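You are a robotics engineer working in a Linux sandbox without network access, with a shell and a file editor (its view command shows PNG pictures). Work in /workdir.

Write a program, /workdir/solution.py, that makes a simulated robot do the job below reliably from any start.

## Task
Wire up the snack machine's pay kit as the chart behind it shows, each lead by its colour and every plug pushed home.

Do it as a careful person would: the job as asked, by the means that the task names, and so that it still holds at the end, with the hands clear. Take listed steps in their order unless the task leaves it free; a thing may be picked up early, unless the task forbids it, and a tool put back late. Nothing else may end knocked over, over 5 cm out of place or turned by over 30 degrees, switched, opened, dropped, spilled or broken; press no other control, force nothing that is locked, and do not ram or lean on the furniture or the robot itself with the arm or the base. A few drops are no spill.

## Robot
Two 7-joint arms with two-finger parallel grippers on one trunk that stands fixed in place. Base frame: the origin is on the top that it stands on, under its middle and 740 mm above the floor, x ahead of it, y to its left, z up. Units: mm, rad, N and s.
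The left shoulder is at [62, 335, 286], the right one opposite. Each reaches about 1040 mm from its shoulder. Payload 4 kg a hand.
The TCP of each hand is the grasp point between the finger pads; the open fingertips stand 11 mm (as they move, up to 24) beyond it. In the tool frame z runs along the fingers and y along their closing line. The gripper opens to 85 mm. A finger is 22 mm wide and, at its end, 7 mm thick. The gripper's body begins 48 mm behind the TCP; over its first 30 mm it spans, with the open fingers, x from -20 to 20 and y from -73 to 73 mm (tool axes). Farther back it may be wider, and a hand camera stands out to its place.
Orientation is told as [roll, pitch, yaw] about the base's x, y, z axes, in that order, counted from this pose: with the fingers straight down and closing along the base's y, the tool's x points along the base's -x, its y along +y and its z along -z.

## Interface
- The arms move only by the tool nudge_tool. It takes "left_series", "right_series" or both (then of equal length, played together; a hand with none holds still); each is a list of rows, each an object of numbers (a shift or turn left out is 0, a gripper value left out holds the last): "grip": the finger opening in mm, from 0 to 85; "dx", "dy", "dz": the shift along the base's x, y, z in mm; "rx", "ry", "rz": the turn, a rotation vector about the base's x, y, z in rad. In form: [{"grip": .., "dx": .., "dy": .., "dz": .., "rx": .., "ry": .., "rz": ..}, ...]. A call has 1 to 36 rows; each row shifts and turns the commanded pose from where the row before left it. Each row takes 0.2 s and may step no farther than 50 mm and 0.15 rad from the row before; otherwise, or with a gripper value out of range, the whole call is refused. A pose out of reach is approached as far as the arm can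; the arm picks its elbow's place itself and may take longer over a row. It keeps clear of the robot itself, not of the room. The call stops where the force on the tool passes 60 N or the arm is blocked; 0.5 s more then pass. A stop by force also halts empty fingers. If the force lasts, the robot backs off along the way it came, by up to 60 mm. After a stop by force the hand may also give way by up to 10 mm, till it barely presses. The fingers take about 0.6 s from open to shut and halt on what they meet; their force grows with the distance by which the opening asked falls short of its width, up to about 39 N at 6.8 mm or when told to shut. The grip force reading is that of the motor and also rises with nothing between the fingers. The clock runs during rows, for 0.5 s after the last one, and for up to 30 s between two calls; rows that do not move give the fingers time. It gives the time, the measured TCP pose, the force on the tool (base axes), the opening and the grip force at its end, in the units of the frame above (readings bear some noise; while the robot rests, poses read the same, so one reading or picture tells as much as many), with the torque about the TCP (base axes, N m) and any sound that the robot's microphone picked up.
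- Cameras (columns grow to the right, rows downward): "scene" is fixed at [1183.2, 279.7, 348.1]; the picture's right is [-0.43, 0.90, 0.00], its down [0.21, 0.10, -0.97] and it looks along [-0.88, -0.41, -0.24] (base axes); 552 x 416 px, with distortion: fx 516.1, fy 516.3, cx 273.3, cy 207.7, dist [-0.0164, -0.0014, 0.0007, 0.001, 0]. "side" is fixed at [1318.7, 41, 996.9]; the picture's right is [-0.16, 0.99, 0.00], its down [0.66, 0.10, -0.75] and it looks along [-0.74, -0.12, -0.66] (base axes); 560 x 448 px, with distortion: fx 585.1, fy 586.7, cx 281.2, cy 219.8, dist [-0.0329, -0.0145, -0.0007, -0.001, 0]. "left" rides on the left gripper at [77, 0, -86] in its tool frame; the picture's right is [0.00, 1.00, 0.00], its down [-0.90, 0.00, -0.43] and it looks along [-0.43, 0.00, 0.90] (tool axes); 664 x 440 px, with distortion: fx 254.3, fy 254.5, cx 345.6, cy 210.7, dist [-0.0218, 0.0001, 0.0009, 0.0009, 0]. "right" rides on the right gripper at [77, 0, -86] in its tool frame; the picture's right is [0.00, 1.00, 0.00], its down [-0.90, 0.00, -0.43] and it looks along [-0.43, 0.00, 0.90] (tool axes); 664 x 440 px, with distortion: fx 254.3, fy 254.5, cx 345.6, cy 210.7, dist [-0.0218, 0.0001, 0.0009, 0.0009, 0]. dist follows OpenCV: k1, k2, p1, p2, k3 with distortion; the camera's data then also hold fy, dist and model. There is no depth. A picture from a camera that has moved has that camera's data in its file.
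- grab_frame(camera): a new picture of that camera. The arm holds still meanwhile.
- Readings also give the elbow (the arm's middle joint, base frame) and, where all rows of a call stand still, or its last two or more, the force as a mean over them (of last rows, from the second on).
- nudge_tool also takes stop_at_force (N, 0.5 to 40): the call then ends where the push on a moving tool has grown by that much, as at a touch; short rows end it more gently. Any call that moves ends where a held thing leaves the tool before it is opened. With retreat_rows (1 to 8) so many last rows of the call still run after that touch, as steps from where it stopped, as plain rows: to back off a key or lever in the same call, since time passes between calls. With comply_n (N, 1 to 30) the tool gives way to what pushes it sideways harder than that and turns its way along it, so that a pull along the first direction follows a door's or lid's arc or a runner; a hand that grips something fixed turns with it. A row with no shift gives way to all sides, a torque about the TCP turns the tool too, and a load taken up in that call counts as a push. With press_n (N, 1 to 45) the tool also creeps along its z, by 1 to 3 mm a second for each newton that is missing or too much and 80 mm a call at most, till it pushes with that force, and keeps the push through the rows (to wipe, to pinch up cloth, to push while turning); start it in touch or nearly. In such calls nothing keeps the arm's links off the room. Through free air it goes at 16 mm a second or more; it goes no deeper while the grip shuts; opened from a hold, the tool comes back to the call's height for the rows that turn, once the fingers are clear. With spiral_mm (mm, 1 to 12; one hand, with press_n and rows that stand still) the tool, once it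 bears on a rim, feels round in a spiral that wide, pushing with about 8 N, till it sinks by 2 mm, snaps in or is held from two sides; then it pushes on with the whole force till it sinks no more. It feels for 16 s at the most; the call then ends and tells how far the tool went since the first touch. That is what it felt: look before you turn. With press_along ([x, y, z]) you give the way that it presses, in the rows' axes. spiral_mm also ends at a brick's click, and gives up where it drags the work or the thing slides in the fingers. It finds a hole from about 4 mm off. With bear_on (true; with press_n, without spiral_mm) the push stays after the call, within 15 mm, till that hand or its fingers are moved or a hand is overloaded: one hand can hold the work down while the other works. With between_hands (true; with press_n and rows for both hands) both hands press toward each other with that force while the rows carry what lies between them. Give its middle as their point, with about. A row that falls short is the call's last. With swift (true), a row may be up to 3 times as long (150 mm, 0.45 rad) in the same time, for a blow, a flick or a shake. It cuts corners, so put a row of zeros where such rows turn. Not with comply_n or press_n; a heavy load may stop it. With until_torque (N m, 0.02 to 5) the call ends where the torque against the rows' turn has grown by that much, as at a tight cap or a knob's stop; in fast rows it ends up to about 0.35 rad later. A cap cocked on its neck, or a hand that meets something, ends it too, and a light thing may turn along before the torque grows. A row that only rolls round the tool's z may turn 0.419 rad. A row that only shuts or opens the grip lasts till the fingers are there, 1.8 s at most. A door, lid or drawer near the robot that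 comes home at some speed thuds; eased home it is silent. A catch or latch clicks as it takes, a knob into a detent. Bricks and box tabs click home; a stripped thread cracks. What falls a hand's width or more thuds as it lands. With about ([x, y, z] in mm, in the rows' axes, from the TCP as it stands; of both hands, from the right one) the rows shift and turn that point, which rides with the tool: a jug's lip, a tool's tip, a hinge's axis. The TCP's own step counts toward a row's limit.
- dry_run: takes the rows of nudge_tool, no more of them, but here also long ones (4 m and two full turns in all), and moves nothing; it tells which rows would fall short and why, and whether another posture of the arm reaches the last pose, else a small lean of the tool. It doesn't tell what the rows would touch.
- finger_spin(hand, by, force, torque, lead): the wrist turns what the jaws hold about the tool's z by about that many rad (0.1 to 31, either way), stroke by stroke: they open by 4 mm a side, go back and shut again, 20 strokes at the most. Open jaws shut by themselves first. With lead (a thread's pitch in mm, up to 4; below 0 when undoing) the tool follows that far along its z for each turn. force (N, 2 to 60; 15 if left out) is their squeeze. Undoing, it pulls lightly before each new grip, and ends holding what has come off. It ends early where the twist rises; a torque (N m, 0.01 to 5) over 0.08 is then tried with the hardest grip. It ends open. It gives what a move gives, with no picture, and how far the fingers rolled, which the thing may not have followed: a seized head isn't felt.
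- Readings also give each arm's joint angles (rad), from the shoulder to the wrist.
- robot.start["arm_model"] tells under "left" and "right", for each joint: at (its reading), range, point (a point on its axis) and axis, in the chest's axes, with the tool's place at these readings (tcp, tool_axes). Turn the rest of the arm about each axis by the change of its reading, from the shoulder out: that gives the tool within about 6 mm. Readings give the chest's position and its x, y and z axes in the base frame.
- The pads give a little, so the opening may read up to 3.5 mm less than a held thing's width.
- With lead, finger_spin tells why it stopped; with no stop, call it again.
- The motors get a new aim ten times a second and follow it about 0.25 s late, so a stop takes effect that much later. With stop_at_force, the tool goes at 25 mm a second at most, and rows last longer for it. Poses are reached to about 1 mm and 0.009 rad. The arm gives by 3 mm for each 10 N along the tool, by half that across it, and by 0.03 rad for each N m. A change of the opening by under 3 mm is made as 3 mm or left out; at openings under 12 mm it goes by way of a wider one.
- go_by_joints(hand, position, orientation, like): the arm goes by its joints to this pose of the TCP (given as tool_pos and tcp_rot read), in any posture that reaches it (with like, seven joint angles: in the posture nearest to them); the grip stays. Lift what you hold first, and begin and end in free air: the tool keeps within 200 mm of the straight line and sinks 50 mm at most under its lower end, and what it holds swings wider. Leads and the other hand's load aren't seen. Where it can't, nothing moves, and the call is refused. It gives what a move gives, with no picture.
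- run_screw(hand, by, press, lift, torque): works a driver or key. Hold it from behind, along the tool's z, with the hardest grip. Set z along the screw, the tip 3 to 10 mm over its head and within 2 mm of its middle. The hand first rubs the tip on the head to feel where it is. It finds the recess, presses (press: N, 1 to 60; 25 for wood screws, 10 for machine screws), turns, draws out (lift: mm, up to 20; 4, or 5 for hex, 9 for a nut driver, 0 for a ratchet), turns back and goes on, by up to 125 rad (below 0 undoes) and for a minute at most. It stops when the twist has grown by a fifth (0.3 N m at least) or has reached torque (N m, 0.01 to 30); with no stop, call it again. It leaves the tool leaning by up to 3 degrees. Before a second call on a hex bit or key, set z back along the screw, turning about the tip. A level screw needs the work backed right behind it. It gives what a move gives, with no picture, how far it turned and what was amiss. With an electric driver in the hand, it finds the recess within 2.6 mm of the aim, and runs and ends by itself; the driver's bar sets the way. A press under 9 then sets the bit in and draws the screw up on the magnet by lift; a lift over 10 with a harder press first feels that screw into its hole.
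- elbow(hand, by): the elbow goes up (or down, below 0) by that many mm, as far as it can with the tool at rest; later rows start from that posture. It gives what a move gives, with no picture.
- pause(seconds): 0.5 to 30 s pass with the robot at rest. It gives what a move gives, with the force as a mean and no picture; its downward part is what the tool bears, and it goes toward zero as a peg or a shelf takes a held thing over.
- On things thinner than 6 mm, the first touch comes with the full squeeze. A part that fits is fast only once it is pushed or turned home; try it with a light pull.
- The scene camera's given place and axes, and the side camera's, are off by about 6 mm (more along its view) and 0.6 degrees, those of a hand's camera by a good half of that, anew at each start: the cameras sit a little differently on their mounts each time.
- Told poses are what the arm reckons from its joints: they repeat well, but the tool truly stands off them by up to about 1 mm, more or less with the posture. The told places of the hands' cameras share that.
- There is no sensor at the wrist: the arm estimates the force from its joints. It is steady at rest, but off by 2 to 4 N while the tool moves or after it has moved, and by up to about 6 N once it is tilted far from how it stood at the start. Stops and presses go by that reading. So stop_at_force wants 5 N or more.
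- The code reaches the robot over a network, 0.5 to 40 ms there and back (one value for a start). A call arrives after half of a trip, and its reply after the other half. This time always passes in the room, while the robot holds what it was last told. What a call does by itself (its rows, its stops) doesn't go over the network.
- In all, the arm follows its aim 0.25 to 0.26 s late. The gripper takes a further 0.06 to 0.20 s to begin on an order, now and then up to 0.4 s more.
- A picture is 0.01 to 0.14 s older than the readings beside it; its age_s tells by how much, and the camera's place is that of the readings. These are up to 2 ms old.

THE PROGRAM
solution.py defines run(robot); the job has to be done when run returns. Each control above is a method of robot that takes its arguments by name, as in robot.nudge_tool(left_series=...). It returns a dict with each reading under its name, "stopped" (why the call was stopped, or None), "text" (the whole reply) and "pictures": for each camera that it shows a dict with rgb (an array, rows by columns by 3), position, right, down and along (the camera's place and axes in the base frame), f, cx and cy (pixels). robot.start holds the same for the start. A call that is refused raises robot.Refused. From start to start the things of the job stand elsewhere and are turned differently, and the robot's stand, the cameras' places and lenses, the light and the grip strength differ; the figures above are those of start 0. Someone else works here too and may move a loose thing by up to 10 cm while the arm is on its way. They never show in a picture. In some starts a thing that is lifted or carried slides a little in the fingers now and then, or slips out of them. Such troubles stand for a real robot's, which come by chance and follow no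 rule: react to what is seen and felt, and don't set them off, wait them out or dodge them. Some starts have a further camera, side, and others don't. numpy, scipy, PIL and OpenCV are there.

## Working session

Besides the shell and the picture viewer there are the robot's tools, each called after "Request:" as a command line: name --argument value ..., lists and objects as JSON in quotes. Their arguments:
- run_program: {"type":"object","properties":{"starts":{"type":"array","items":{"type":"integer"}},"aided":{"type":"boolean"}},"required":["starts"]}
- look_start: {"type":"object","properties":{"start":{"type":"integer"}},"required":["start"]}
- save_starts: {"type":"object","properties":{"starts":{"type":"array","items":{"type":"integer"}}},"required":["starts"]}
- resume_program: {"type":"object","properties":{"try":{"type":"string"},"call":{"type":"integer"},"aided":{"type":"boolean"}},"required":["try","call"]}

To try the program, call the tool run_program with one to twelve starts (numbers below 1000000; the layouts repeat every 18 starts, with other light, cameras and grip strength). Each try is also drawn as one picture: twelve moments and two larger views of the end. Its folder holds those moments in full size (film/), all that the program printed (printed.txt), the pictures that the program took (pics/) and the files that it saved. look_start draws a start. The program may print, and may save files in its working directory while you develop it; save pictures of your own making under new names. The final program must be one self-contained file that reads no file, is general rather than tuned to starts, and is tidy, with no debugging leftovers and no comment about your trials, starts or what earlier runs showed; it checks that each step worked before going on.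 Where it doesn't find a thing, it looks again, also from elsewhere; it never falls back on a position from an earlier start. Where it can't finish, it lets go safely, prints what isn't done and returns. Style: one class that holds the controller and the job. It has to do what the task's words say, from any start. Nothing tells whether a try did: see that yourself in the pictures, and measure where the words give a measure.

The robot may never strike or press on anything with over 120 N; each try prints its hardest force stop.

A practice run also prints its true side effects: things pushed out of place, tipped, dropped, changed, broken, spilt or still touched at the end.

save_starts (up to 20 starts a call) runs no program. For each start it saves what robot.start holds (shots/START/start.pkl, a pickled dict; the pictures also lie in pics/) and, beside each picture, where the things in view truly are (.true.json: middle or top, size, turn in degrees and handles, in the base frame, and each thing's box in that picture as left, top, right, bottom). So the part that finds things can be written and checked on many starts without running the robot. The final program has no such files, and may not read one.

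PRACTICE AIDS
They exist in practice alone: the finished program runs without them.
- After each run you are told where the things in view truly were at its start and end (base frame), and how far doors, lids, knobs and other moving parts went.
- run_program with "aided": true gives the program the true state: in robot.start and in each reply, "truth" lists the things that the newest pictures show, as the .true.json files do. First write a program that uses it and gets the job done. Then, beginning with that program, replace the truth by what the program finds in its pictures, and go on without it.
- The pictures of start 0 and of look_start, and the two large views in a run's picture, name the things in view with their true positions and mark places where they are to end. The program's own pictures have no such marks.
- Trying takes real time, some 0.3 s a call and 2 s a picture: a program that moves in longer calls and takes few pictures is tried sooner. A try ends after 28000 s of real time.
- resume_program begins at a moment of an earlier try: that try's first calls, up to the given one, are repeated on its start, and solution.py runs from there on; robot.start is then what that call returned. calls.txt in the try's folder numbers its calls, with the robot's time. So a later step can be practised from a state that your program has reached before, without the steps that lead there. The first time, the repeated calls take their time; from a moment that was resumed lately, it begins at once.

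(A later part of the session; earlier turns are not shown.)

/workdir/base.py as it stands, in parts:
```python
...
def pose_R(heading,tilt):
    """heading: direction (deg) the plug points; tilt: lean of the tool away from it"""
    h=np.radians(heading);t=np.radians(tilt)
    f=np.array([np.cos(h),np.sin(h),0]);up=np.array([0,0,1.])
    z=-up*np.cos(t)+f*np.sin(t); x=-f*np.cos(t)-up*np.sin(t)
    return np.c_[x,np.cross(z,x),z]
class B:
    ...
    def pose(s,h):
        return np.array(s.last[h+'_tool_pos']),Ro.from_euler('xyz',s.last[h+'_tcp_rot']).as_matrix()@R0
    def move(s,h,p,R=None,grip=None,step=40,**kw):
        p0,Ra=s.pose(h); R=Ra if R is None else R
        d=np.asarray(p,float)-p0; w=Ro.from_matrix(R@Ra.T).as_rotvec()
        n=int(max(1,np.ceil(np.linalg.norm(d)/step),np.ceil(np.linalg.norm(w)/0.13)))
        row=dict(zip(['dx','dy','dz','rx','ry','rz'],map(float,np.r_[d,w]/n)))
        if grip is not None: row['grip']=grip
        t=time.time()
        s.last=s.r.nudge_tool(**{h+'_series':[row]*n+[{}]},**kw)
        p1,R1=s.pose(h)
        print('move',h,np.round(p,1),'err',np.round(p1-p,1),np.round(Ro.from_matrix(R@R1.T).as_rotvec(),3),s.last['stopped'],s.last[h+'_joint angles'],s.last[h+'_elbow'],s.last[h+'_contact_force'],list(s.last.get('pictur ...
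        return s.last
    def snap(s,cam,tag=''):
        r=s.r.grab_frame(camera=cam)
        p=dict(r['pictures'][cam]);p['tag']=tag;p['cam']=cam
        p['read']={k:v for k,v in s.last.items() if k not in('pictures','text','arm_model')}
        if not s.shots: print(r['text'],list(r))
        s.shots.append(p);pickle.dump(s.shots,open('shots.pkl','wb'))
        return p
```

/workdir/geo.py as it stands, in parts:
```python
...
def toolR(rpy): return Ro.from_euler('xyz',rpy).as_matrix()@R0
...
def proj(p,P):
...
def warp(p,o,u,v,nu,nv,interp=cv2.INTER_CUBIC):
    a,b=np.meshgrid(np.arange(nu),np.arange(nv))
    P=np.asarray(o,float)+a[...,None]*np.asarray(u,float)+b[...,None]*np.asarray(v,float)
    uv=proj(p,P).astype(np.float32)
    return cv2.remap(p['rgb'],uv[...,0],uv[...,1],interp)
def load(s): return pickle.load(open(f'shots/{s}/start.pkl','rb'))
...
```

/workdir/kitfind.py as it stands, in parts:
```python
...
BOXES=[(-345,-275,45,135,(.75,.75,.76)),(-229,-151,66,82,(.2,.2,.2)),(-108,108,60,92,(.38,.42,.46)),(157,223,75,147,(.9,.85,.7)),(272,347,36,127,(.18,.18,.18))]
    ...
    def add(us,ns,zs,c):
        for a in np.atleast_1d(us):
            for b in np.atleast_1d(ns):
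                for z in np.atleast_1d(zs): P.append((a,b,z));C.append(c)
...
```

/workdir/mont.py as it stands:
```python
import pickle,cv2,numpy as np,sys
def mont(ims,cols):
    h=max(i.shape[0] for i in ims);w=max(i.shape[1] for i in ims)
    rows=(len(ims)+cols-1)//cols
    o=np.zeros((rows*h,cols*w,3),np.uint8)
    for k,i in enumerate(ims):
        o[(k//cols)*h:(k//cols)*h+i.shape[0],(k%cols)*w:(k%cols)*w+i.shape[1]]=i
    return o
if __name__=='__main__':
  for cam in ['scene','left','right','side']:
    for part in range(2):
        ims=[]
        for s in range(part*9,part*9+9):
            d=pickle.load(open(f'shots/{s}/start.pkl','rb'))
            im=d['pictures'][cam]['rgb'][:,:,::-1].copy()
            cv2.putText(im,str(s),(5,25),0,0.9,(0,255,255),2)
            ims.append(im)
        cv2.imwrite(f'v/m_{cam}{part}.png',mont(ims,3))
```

View /workdir/v/a.png

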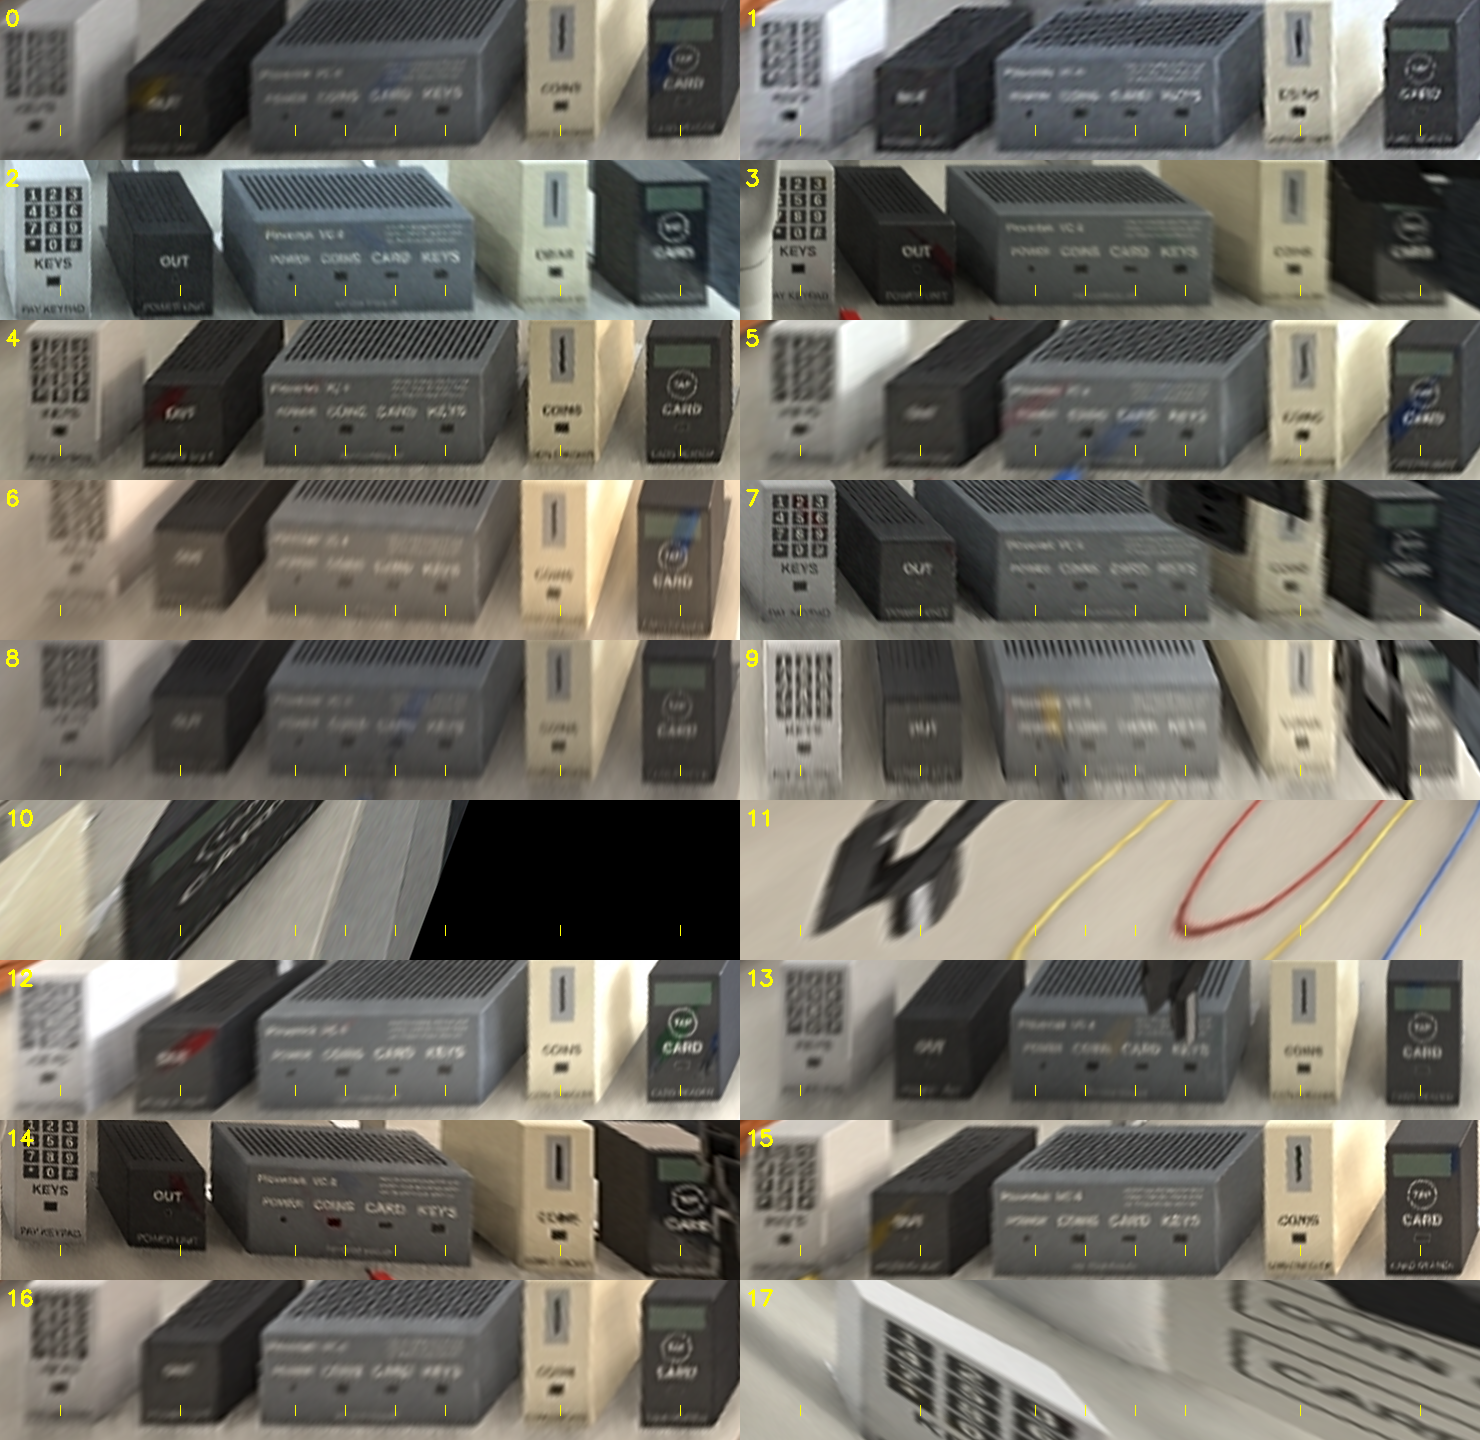

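```bash
cd /workdir; cat > reach.py <<'E'
from geo import *
from base import pose_R
import json
class Arm:
    def __init__(s,m,chest):
        s.at=np.array(m['at']);s.pt=np.array(m['point'])+chest;s.ax=np.array(m['axis']);s.ax/=np.linalg.norm(s.ax,axis=1)[:,None]
        s.tcp=np.array(m['tcp'])+chest;s.R=np.array(m['tool_axes']).T;s.lim=np.array(m['range'])
    def fk(s,q):
        R=np.eye(3);t=np.zeros(3);P=[];A=[]
        for i in range(7):
            P.append(R@s.pt[i]+t);A.append(R@s.ax[i])
            r=cv2.Rodrigues(s.ax[i]*(q[i]-s.at[i]))[0]
            t=t+R@(s.pt[i]-r@s.pt[i]);R=R@r
        return R@s.tcp+t,R@s.R,np.array(P),np.array(A)
    def ik(s,p,R,q,elbow=None,it=60):
        q=q.copy()
        for k in range(it):
            p0,R0,P,A=s.fk(q)
            e=np.r_[(p-p0)/300,cv2.Rodrigues(R@R0.T)[0].ravel()]
            J=np.r_[np.cross(A,p0-P).T/300,A.T]
            if elbow is not None and k<it*0.6:
                Je=np.zeros((3,7));Je[:,:3]=np.cross(A[:3],P[3]-P[:3]).T/300
                J=np.r_[J,0.3*Je];e=np.r_[e,0.3*(elbow-P[3])/300]
            elif np.abs(e).max()<1e-4: break
            d=J.T@np.linalg.solve(J@J.T+1e-3*np.eye(len(e)),e)
            d*=min(1,0.4/np.abs(d).max())
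            q=np.clip(q+d,s.lim[:,0]+0.03,s.lim[:,1]-0.03)
        p0,R0,P,A=s.fk(q)
        return q,np.linalg.norm(p-p0)+300*np.linalg.norm(cv2.Rodrigues(R@R0.T)[0]),P
from kitfind import BOXES
def clear(P,kit,hand):
    pts=np.concatenate([np.linspace(P[i],P[j],12) for i,j in((1,3),(3,5),(5,6))])
    a=kit[2];u=np.array([np.cos(a),np.sin(a),0]);n=np.array([u[1],-u[0],0]);d=pts-np.r_[kit[:2],0]
    K=np.c_[d@u,d@n,d[:,2]]
    bx=[((-210,-152,0),(210,-144,430))]+[((b[0],-b[2],0),(b[1],0,b[3])) for b in BOXES]
    c=min(np.linalg.norm(np.maximum(0,np.maximum(lo-K,K-hi)),axis=1).min() for lo,hi in map(np.array,bx))
    c=min(c,np.hypot(pts[:,0],pts[:,1]).min()-25,pts[:,2].min())
    return c-45
def best(arm,p,R,kit,hand):
    S=arm.pt[1];W=p-309.5*R[:,2];d=W-S;L=np.linalg.norm(d);d/=L
    if L>733: return None,L
    a=(420.8**2-314.3**2+L*L)/(2*L);r=np.sqrt(max(420.8**2-a*a,0))
    e1=np.array([0,0,1.])-d*d[2];e1/=np.linalg.norm(e1);e2=np.cross(e1,d)
    out=[]
    for sw in range(-90,91,15):
        E=S+a*d+r*(np.cos(np.radians(sw))*e1+np.sin(np.radians(sw))*e2)
        for sg in (1,-1):
            az=np.arctan2(E[1]-S[1],E[0]-S[0]);q=arm.at.copy()
            q[:]=[-az,0.7,0,1.3,0,1.4,0] if hand=='left' else [az,.7,0,1.3,0,1.4,0]
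            if hand=='right': q[0]=az*np.sign(arm.ax[0][2])
            q,err,P=arm.ik(p,R,q,E)
            if err<1 and np.linalg.norm(P[3]-E)<40: out.append((round(clear(P,kit,hand)),sw,np.round(q,2)))
            break
    return out,L
if __name__=='__main__':
    d=load(0)
    arms={h:Arm(d['arm_model'][h],np.array(d['chest position'])) for h in('left','right')}
    for kit in (np.array([310,40,np.pi/4]),np.array([450,175,np.pi/4])):
        print('kit',kit)
        u=np.array([1,1,0])/2**.5;n=np.array([1,-1,0])/2**.5
        for su in (-310,-190,-75,75,190,310):
            for h in arms:
                line=f'{su:5d} {h:5s}'
                for t in (0,15,30):
                    R=pose_R(135,t);p=np.r_[kit[:2],36]+su*u+n*15-R[:,2]*20
                    o,L=best(arms[h],p,R,kit,h)
                    ok=[x for x in (o or []) if x[0]>5]
                    line+=f' | t{t} L{L:4.0f} '+(f'clr{max(x[0] for x in ok):4d} sw{ok[0][1]:4d}..{ok[-1][1]:3d}' if ok else ('      --          ' if not o else f'clr{max(x[0] for x in o):4d}           '))
                print(line)
E
python3 reach.py
```

```text
kit [310.          40.           0.78539816]
 -310 left  | t0 L 532 clr  20 sw -90.. 15 | t15 L 597 clr   5            | t30 L 661 clr -34           
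 -310 right | t0 L 171       --           | t15 L 151       --           | t30 L 167       --          
 -190 left  | t0 L 464 clr  52 sw -15.. 30 | t15 L 537 clr  30 sw -15..  0 | t30 L 607 clr -26           
 -190 right | t0 L 275 clr  62 sw -30.. 30 | t15 L 263 clr  72 sw -60.. 15 | t30 L 273 clr  90 sw -90.. 60
  -75 left  | t0 L 421 clr  57 sw -15.. 30 | t15 L 501 clr  29 sw -30.. 15 | t30 L 575 clr -20           
  -75 right | t0 L 384 clr  62 sw -75.. 30 | t15 L 375 clr  71 sw -90.. 45 | t30 L 382 clr  83 sw -90.. 60
   75 left  | t0 L 409 clr  53 sw -45.. 90 | t15 L 491 clr  28 sw -15.. 30 | t30 L 566 clr -21           
   75 right | t0 L 530 clr  53 sw -90.. 45 | t15 L 523 clr  65 sw -90.. 45 | t30 L 528 clr  83 sw -90.. 60
  190 left  | t0 L 436 clr   8 sw -30.. 90 | t15 L 514 clr  28 sw -15.. 90 | t30 L 586 clr   5           
  190 right | t0 L 643 clr   8 sw -90.. 45 | t15 L 637 clr  28 sw -90.. 90 | t30 L 641 clr  55 sw -90.. 90
  310 left  | t0 L 492 clr  28 sw -15.. 90 | t15 L 562 clr  42 sw   0.. 90 | t30 L 629 clr  33 sw  60.. 90
  310 right | t0 L 761       --           | t15 L 757       --           | t30 L 760       --          
kit [450.         175.           0.78539816]
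 -310 left  | t0 L 436 clr  20 sw -15.. 30 | t15 L 514 clr  36 sw -30.. 15 | t30 L 587 clr  39 sw -45..-15
 -310 right | t0 L 344 clr  20 sw -60.. 30 | t15 L 336 clr  36 sw -90.. 45 | t30 L 344 clr  60 sw -90.. 90
 -190 left  | t0 L 411 clr  57 sw -30.. 45 | t15 L 493 clr  46 sw -90.. 30 | t30 L 569 clr  49 sw -90..-45
 -190 right | t0 L 460 clr  62 sw -90.. 30 | t15 L 454 clr  72 sw -90.. 90 | t30 L 460 clr  90 sw -90.. 90
  -75 left  | t0 L 419 clr  56 sw -90.. 45 | t15 L 500 clr  31 sw -90.. 30 | t30 L 575 clr   5           
  -75 right | t0 L 573 clr  62 sw -90.. 60 | t15 L 568 clr  71 sw -90.. 90 | t30 L 573 clr  83 sw -90.. 90
   75 left  | t0 L 473 clr  49 sw -30.. 30 | t15 L 546 clr  31 sw   0.. 30 | t30 L 615 clr -30           
   75 right | t0 L 721 clr  53 sw -90.. 90 | t15 L 717 clr  65 sw -90.. 90 | t30 L 721 clr  83 sw -90.. 90
  190 left  | t0 L 540 clr   8 sw -15.. 15 | t15 L 605 clr  16 sw  15.. 30 | t30 L 668 clr -33           
  190 right | t0 L 835       --           | t15 L 831       --           | t30 L 835       --          
  310 left  | t0 L 625 clr  18 sw   0.. 90 | t15 L 682 clr -29            | t30 L 738       --          
  310 right | t0 L 954       --           | t15 L 951       --           | t30 L 954       --          
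```

```bash
cd /workdir
python3 -c "
import json,numpy as np
for s in range(18):
    k=(450,175) if s in(5,6,7,8,15,16,17) else (310,40)
    seen=set()
    for c in ['scene','left','right','side']:
        for t in json.load(open(f'shots/{s}/pics/000_{c}.true.json'))['things']:
            if 'plug' in t['name']:
                x,y=t['centre'][0]-k[0],t['centre'][1]-k[1]
                seen.add(('yrgb'.index(t['name'][0]),round((x+y)/2**.5),round((x-y)/2**.5),round(t['yaw']-45)))
    print(s,'F' if k[0]>400 else 'N',' '.join('%s(%d,%d,%d)'%('yrgb'[a],b,c,d) for a,b,c,d in sorted(seen)))
"
cat base.py > solution.py; cat >> solution.py <<'E'
def rpy(R): return Ro.from_matrix(R@R0.T).as_euler('xyz').tolist()
def run(robot):
    b=B(robot)
    def gj(h,p,R,like=None):
        t0=b.last['time']
        try:
            b.last=robot.go_by_joints(hand=h,position=list(map(float,p)),orientation=rpy(R),**({'like':like} if like else {}))
            print('gj',h,np.round(b.pose(h)[0]-p,1),b.last[h+'_joint angles'],like,b.last['stopped'],round(b.last['time']-t0,1),b.last['text'].split('\n')[0])
        except robot.Refused as e: print('refused',e)
    # left hand as the model, right hand camera looks at it from the side
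    b.move('right',[450,-400,350]); 
    b.move('left',[480,20,330],pose_R(60,0));b.move('left',[480,20,330],pose_R(180,0),grip=17)
    gj('right',[480,-260,380],pose_R(90,65))
    b.snap('right','a');b.snap('left','a')
    b.move('left',[480,20,250]);b.snap('right','b')
    b.move('left',[480,20,330],pose_R(90,0),grip=30);b.snap('right','c');b.snap('left','c')
    b.move('left',[480,20,330],grip=85);b.snap('right','d')
    b.move('left',[480,20,330],pose_R(135,0),grip=0);b.snap('left','e')
    b.snap('scene')
    gj('right',[400,-300,300],pose_R(135,20))
    gj('right',[400,-100,100],pose_R(135,20))
    b.snap('right','f')
    gj('right',[400,-100,30],pose_R(135,20))
    print(robot.dry_run(right_series=[{'dx':-300,'dy':-100}])['text'][:600])
E
```

```text
0 N y(-271,50,-17) y(1,141,-22) r(-222,130,-20) r(-91,178,-21) g(70,200,10) g(207,175,8) b(-28,48,-3) b(252,53,-1)
1 N y(-341,93,-5) y(-62,119,-5) r(-273,93,-17) r(-139,134,-17) g(87,139,-3) g(226,144,-5) b(34,126,6) b(313,72,8)
2 N y(-324,44,-8) y(-47,84,-8) r(-231,34,-9) r(-92,57,-9) g(98,78,-1) g(238,81,-1) b(52,67,-22) b(312,172,-22)
3 N y(-194,141,-4) y(85,158,-4) r(-274,32,-4) r(-134,41,-4) g(-1,88,11) g(136,61,11) b(-7,151,10) b(272,131,3)
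4 N y(-294,187,8) y(-16,149,8) r(-260,54,-7) r(-121,71,-7) g(90,110,-13) g(226,140,-13) b(33,81,-9) b(310,123,-9)
5 F y(-284,200,13) y(-2,138,17) r(-274,98,26) r(-150,35,26) g(74,187,16) g(208,147,17) b(-26,23,-3) b(254,37,-3)
6 F y(-288,206,11) y(-16,143,13) r(-211,197,24) r(-83,140,24) g(119,124,14) g(255,91,14) b(42,145,21) b(303,45,21)
7 F y(-272,108,3) y(7,96,3) r(-219,69,4) r(-79,59,4) g(103,89,22) g(233,37,22) b(16,167,5) b(294,143,5)
8 F y(-326,190,26) y(-75,66,28) r(-260,161,35) r(-146,80,35) g(25,144,17) g(160,105,16) b(8,31,-8) b(280,95,-16)
9 N y(-325,66,8) y(-48,30,8) r(-215,116,31) r(-95,43,31) g(1,115,31) g(130,64,26) b(50,128,-17) b(322,182,-13)
10 N y(-315,144,12) y(-41,85,12) r(-253,-1,-11) r(-115,26,-11) g(0,202,17) g(134,161,17) b(62,38,-23) b(320,146,-23)
11 N y(-332,41,-12) y(-58,100,-12) r(-265,88,8) r(-127,69,8) g(-9,43,11) g(129,16,11) b(10,177,6) b(288,146,6)
12 N y(-322,156,4) y(-43,135,4) r(-262,52,-10) r(-124,77,-10) g(128,87,18) g(262,44,18) b(59,142,20) b(322,48,20)
13 N y(-310,103,11) y(-36,46,11) r(-202,132,-20) r(-72,184,-19) g(81,54,-7) g(221,71,-7) b(7,134,8) b(285,95,8)
14 N y(-294,137,0) y(-13,139,0) r(-141,66,11) r(-4,41,11) g(85,212,26) g(209,147,26) b(61,92,-3) b(341,107,-3)
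15 F y(-267,23,-19) y(-4,120,-19) r(-196,153,-16) r(-62,194,-17) g(105,105,-35) g(220,185,-35) b(25,197,18) b(291,112,18)
16 F y(-320,147,1) y(-40,145,0) r(-110,124,-31) r(11,197,-31) g(98,93,-13) g(234,125,-13) b(59,112,-1) b(339,117,-1)
17 F y(-279,42,-20) y(-25,158,-24) r(-216,187,11) r(-80,169,7) g(104,64,-8) g(242,85,-8) b(30,66,2) b(310,59,2)
```

Request:
run_program --starts '[0]'

```text
start 0: the program ran to its end; ended at 35 s after 21 calls; force stops 0; side effects: none; picture: runs/003_start0/film.png
truly, at the start (base frame, mm): red lead middle [354.0, -280.0, 5.0]; red plug middle [245.0, -209.0, 8.0], turned 25.0 degrees; red plug middle [372.0, -150.0, 8.0], turned 24.0 degrees; yellow lead middle [345.0, -260.0, 3.0]; yellow plug middle [154.0, -187.0, 8.0], turned 28.0 degrees; yellow plug middle [410.0, -59.0, 8.0], turned 23.0 degrees; green lead middle [631.0, -60.0, 3.0]; green plug middle [580.0, 63.0, 8.0], turned 53.0 degrees; green plug middle [501.0, -52.0, 8.0], turned 55.0 degrees; blue lead middle [529.0, -24.0, 3.0]; blue plug middle [526.0, 181.0, 8.0], turned 44.0 degrees; blue plug middle [324.0, -14.0, 8.0], turned 42.0 degrees
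truly, at the end (base frame, mm): red lead middle [354.0, -280.0, 5.0]; red plug middle [245.0, -209.0, 8.0], turned 25.0 degrees; red plug middle [372.0, -150.0, 8.0], turned 24.0 degrees; yellow lead middle [345.0, -260.0, 3.0]; yellow plug middle [154.0, -187.0, 8.0], turned 28.0 degrees; yellow plug middle [410.0, -59.0, 8.0], turned 23.0 degrees; green lead middle [631.0, -60.0, 3.0]; green plug middle [580.0, 63.0, 8.0], turned 53.0 degrees; green plug middle [501.0, -52.0, 8.0], turned 55.0 degrees; blue lead middle [529.0, -24.0, 3.0]; blue plug middle [526.0, 181.0, 8.0], turned 44.0 degrees; blue plug middle [324.0, -14.0, 8.0], turned 42.0 degrees; leaflet middle [337.0, 109.0, -227.0], turned 45.0 degrees
move right [ 450 -400  350] err [-0.9 -0.2 -0.5] [-0.002  0.    -0.   ] None [-1.025, 0.476, -1.33, 1.47, 0.459, 1.548, 2.855] [149.1, -496.1, 662.1] [-0.3, 0.0, 0.2] [] 0.6
move left [480  20 330] err [ 0.2 -0.2 -0.4] [ 0.003 -0.002  0.   ] None [0.559, 0.524, -0.138, 1.087, 0.066, 1.534, 1.414] [241.0, 223.1, 650.9] [-0.1, 0.0, 2.5] [] 0.9
move left [480  20 330] err [-0.7 -0.1  0.4] [ 0.002 -0.004  0.002] None [0.803, 0.522, 0.319, 1.1, -0.161, 1.545, -0.517] [211.0, 182.2, 649.9] [-1.2, 1.6, 2.5] [] 1.4
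gj right [0.1 0.1 0. ] [-0.745, 0.517, -0.426, 1.58, -0.836, 1.585, -1.033] None None 11.9 time: 20.1
taken ['stopped', 'text', 'taken', 'pictures']
move left [480  20 250] err [ 0.2 -0.1 -0.2] [0. 0. 0.] None [0.805, 0.555, 0.3, 1.302, -0.166, 1.309, -0.501] [219.0, 173.2, 642.1] [-0.3, -1.6, 1.9] [] 0.6
move left [480  20 330] err [0.3 0.5 0.5] [0.002 0.003 0.002] None [0.62, 0.515, -0.026, 1.096, 0.014, 1.527, 0.93] [231.9, 213.9, 651.9] [-1.2, -1.4, 2.3] [] 1.4
move left [480  20 330] err [ 0.1 -0.4 -0.3] [-0.    -0.    -0.002] None [0.62, 0.515, -0.026, 1.098, 0.014, 1.525, 0.929] [231.9, 213.9, 651.9] [-1.4, 0.2, 2.9] [] 0.5
move left [480  20 330] err [-0.3  0.2 -0.3] [ 0.004 -0.003 -0.004] None [0.698, 0.515, 0.129, 1.1, -0.068, 1.531, 0.197] [222.0, 201.1, 652.1] [-1.3, -0.5, 2.8] [] 0.8
gj right [0.  0.1 0.2] [-0.185, 0.291, -0.099, 1.599, -0.192, 1.527, -0.667] None None 2.6 time: 31.2
gj right [-0.6 -0.1 -0.3] [0.429, 0.609, 0.106, 1.836, -0.476, 0.92, -0.784] None None 2.7 time: 33.9
gj right [ 0.2  0.  -0.6] [0.396, 0.752, 0.063, 1.869, -0.536, 0.754, -0.693] None None 1.2 time: 35.1
right hand would fall short: row 1 (row 1: joint 4 at its end (1 is at the shoulder); short by 112.0 mm and 0.0 rad; no clear posture reaches the last pose from here; it does with the tool turned by [-0.506, -0.017, 0.122] rad about the base axes)
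```

```bash
cd /workdir; cat > handview.py <<'E'
from geo import *
from mont import mont
S=pickle.load(open('runs/003_start0/shots.pkl','rb'))
ims=[]
for p in S:
    if p['cam']=='right' and p['tag'] in 'abcd':
        t=np.array(p['read']['left_tool_pos']);R=toolR(p['read']['left_tcp_rot'])
        ax=R[:,0] if p['tag'] in 'ab' else R[:,1]
        im=warp(p,t-130*ax-400*R[:,2],ax/2,R[:,2]/2,520,880)[:,:,::-1].copy()
        im=(255*(im/255.)**0.6).astype(np.uint8)
        for a in range(-120,130,20): cv2.line(im,((a+130)*2,0),((a+130)*2,880),(0,200,200) if a else (0,0,255),1) if a%40==0 else None;cv2.putText(im,str(a),((a+130)*2-10,875),0,0.35,(0,255,255),1)
        for z in range(-400,40,20): cv2.line(im,(0,(z+400)*2),(520 if z%40==0 else 15,(z+400)*2),(0,200,200),1);cv2.putText(im,str(z),(2,(z+400)*2-2),0,0.4,(0,255,255),1)
        ims.append(im)
cv2.imwrite('v/a.png',mont([ims[0],ims[2],ims[3]],3))
cv2.imwrite('v/b.png',mont([p['rgb'][:,:,::-1] for p in S if p['tag'] in('e','f') or (p['cam']=='left')],2))
E
python3 handview.py
```

```text
(no output)
```

View /workdir/v/a.png

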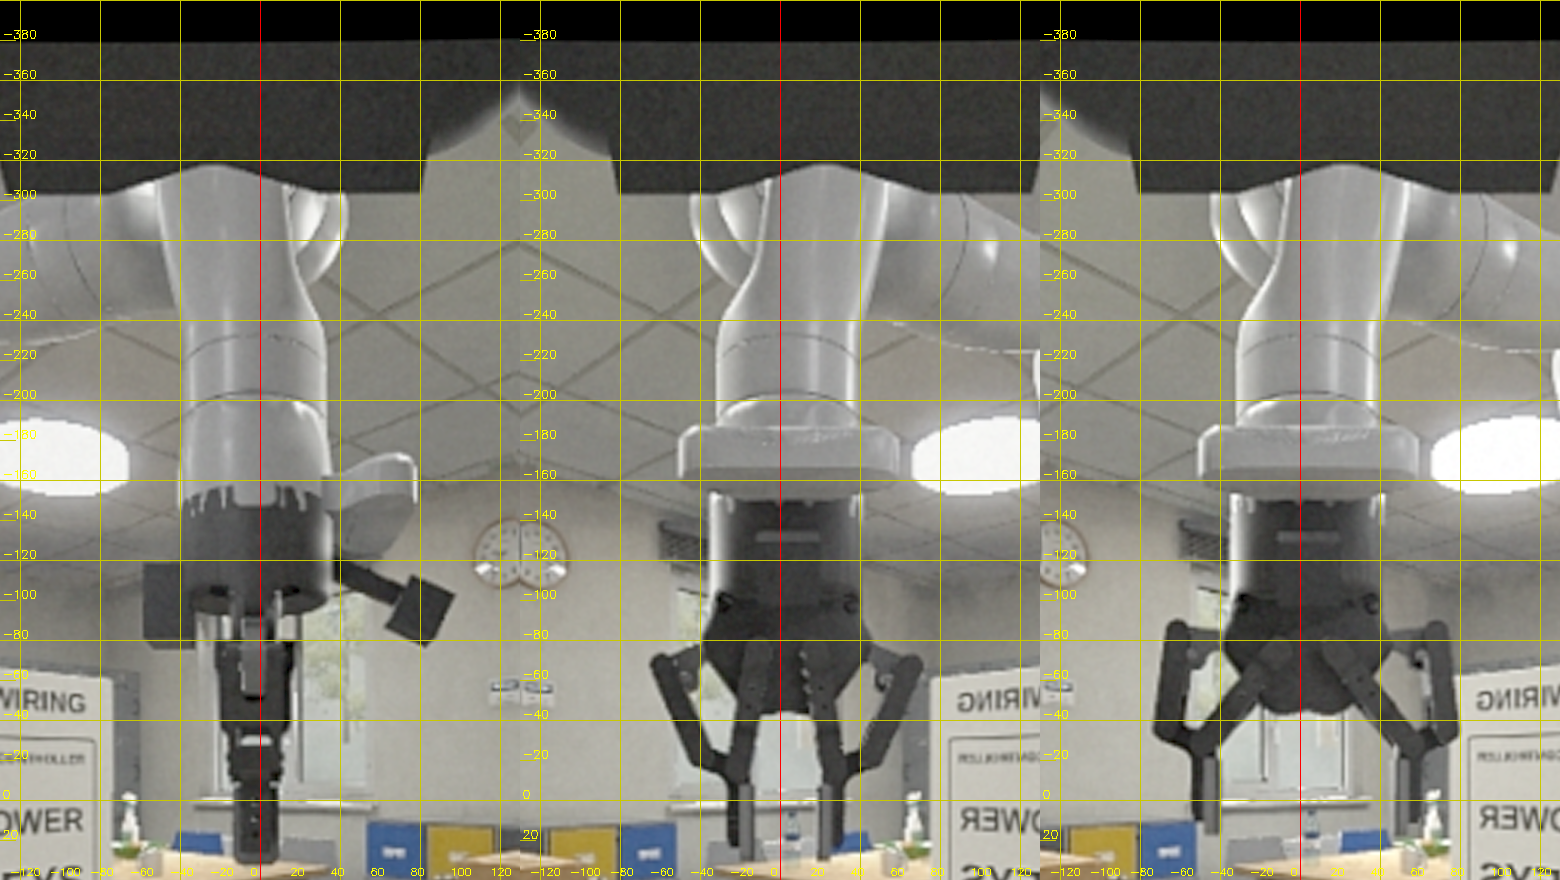

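View /workdir/v/b.png

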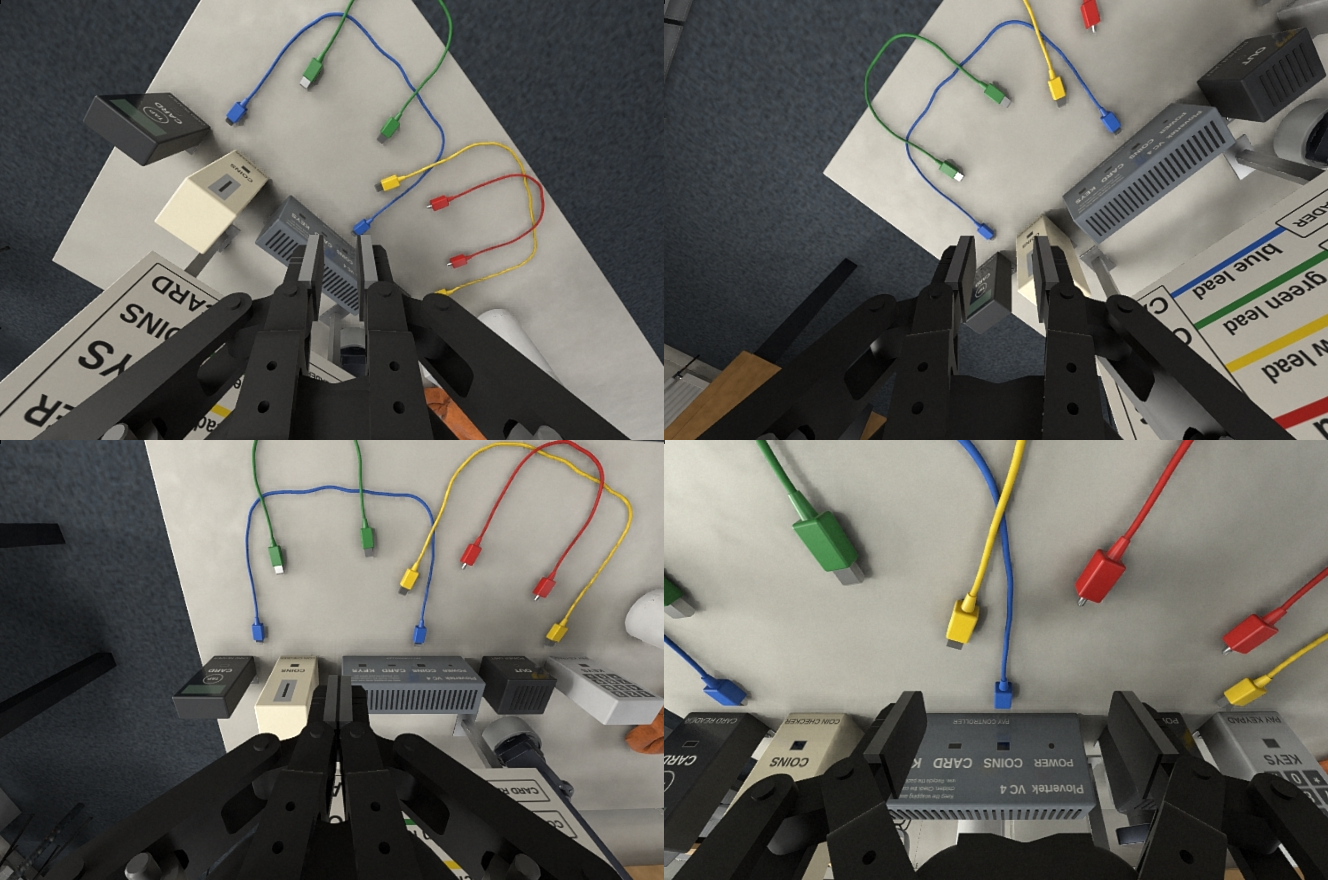

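```bash
cd /workdir
cat >> base.py <<'E'
    def gj(s,h,p,R,like=None):
        t0=s.last['time']
        try:
            s.last=s.r.go_by_joints(hand=h,position=list(map(float,p)),orientation=rpy(R),**({'like':list(map(float,like))} if like is not None else {}))
            print('gj',h,np.round(s.pose(h)[0]-p,1),s.last[h+'_joint angles'],like,s.last['stopped'],round(s.last['time']-t0,1))
            return True
        except s.r.Refused as e: print('refused',e)
def rpy(R): return Ro.from_matrix(R@R0.T).as_euler('xyz').tolist()
u=np.array([1,1,0])/2**.5;n=np.array([1,-1,0])/2**.5;up=np.array([0,0,1.]);o=np.array([311.4,39.2,0])
def K(a,b,c): return o+a*u+b*n+c*up
def toK(p): return np.round([(p-o)@u,(p-o)@n,p[2]],1)
E
cat base.py > solution.py; cat >> solution.py <<'E'
def run(robot):
    b=B(robot)
    b.move('left',[454,77,480]);b.move('left',[450,400,480])
    b.gj('right',[400,-200,300],pose_R(135,20),[-0.185, 0.291, -0.099, 1.599, -0.192, 1.527, -0.667])
    h='right'
    for (a,c,z,hd,t) in [(0,120,150,135,30),(0,50,70,135,45),(-60,50,70,135,45),(60,50,70,135,45),(-30,70,70,165,45),(30,70,70,105,45),(0,60,70,135,15),(0,90,90,135,0),
        (-150,60,70,135,45),(-190,45,70,135,45),(-210,60,80,165,45),(130,60,70,135,45),(170,50,70,135,45),(170,70,70,105,45)]:
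        b.move(h,K(a,c,z),pose_R(hd,t));b.snap(h,'face')
    for P in ([501,-52,0],[410,-59,0],[372,-150,0],[324,-14,0]):
        for hd,t,z,back in ((135,15,60,-15),(90,35,50,-10),(180,35,50,-10)):
            if P[0]==324: back=10
            f=np.array([np.cos(np.radians(hd)),np.sin(np.radians(hd)),0])
            b.move(h,np.array(P)+z*up-back*f,pose_R(hd,t));b.snap(h,'plug')
    b.move(h,K(150,120,100),pose_R(135,0),grip=17)
    for t in (0,10,20):
        R=pose_R(135,t)
        b.move(h,K(190,75,36)-20*R[:,2],R)
        b.move(h,K(190,0,36)-20*R[:,2],R,step=5,stop_at_force=6);print('TOUCH',t,toK(b.pose(h)[0]+20*R[:,2]))
        b.snap('scene')
    b.move(h,K(150,120,200),pose_R(135,0))
    b.move(h,K(-200,300,250),pose_R(135,0))
    b.gj('left',K(0,100,300),pose_R(135,0),[0.93, 0.524, 0.138, 1.176, -0.07, 1.449, -0.016])
    b.gj('left',K(0,45,60),pose_R(135,30),[0.787, 0.846, -0.122, 1.232, 0.047, 1.571, -0.124])
    b.snap('scene')
E
sed -i "s/print('move',h,np.round(p,1),'err'/if s.last['stopped'] or np.abs(p1-p).max()>1.5: print('move',h,np.round(p,1),'err'/" base.py solution.py
```

```text
(no output)
```

Request:
run_program --starts '[0]'

```text
start 0: the program ran to its end; ended at 101 s after 70 calls; force stops 0; side effects: none; picture: runs/004_start0/film.png
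truly, at the start (base frame, mm): red lead middle [354.0, -280.0, 5.0]; red plug middle [245.0, -209.0, 8.0], turned 25.0 degrees; red plug middle [372.0, -150.0, 8.0], turned 24.0 degrees; yellow lead middle [345.0, -260.0, 3.0]; yellow plug middle [154.0, -187.0, 8.0], turned 28.0 degrees; yellow plug middle [410.0, -59.0, 8.0], turned 23.0 degrees; green lead middle [631.0, -60.0, 3.0]; green plug middle [580.0, 63.0, 8.0], turned 53.0 degrees; green plug middle [501.0, -52.0, 8.0], turned 55.0 degrees; blue lead middle [529.0, -24.0, 3.0]; blue plug middle [526.0, 181.0, 8.0], turned 44.0 degrees; blue plug middle [324.0, -14.0, 8.0], turned 42.0 degrees
truly, at the end (base frame, mm): red lead middle [354.0, -280.0, 5.0]; red plug middle [245.0, -209.0, 8.0], turned 25.0 degrees; red plug middle [372.0, -150.0, 8.0], turned 24.0 degrees; yellow lead middle [345.0, -260.0, 3.0]; yellow plug middle [154.0, -187.0, 8.0], turned 28.0 degrees; yellow plug middle [410.0, -59.0, 8.0], turned 23.0 degrees; green lead middle [631.0, -60.0, 3.0]; green plug middle [580.0, 63.0, 8.0], turned 53.0 degrees; green plug middle [501.0, -52.0, 8.0], turned 55.0 degrees; blue lead middle [529.0, -24.0, 3.0]; blue plug middle [526.0, 181.0, 8.0], turned 44.0 degrees; blue plug middle [324.0, -14.0, 8.0], turned 42.0 degrees; leaflet middle [337.0, 109.0, -227.0], turned 45.0 degrees
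gj right [ 0.  -0.3  0.5] [0.019, 0.295, -0.147, 1.597, -0.241, 1.464, -0.897] [-0.185, 0.291, -0.099, 1.599, -0.192, 1.527, -0.667] None 10.5
taken ['stopped', 'text', 'taken', 'pictures']
move right [445.8 173.6  56. ] err [ 37.  -37.3  -0.4] [-0.003 -0.003  0.002] stopped in row 7 (right hand): the force on the tool changed by as much as was asked; the commanded pose now lies on the row's line, as far along as the tool got [0.806, 0.998, -0.058, 1.07, 0.051, 1.075, -1.648] [309.0, -79.0, 513.9] [-0.6, -0.1, 0.8] [] 0.7
TOUCH 0 [189.9  52.5  35.6]
move right [448.2 171.1  55.7] err [ 24.1 -23.7   0.6] [-0.001 -0.001 -0.004] stopped in row 11 (right hand): the force on the tool changed by as much as was asked; the commanded pose now lies on the row's line, as far along as the tool got [0.702, 1.009, -0.155, 1.072, -0.052, 1.066, -1.543] [334.9, -104.1, 511.0] [-1.1, -0.3, 0.4] [] 1.0
TOUCH 10 [190.3  33.8  36.6]
move right [450.6 168.7  54.8] err [ 8.4 -8.1  0.3] [0.003 0.    0.007] stopped in row 17 (right hand): the force on the tool changed by as much as was asked; the commanded pose now lies on the row's line, as far along as the tool got [0.614, 1.04, -0.243, 1.073, -0.157, 1.061, -1.454] [359.1, -126.0, 500.1] [-0.9, 0.4, -0.9] [] 1.5
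TOUCH 20 [190.2  11.7  36.3]
gj left [-0.   0.  -0.1] [0.826, 0.433, -0.021, 1.325, 0.007, 1.388, -0.058] [0.93, 0.524, 0.138, 1.176, -0.07, 1.449, -0.016] None 9.6
gj left [10.  -7.  55.1] [0.784, 0.822, -0.096, 1.344, 0.051, 1.398, -0.098] [0.787, 0.846, -0.122, 1.232, 0.047, 1.571, -0.124] stopped (left hand): the arm was blocked (upper arm on something outside); the commanded pose is now the measured one 2.7
```

```bash
cd /workdir
python3 -c "
from geo import *
from mont import mont
S=pickle.load(open('runs/004_start0/shots.pkl','rb'))
F=[p for p in S if p['tag']=='face'];P=[p for p in S if p['tag']=='plug']
cv2.imwrite('v/a.png',mont([F[i]['rgb'][:,:,::-1] for i in (1,6,9,12)],2))
T=[[501,-52,7],[410,-59,7],[372,-150,7],[324,-14,7]]
ims=[]
for i,p in enumerate(P):
    c=proj(p,np.array([T[i//3]],float))[0].astype(int)
    ims.append(cv2.resize(cv2.getRectSubPix(p['rgb'],(110,110),(float(c[0]),float(c[1])))[:,:,::-1],None,fx=3,fy=3,interpolation=cv2.INTER_CUBIC))
cv2.imwrite('v/b.png',mont([ims[j*3+i] for i in range(3) for j in range(4)],4))
"
```

```text
(no output)
```

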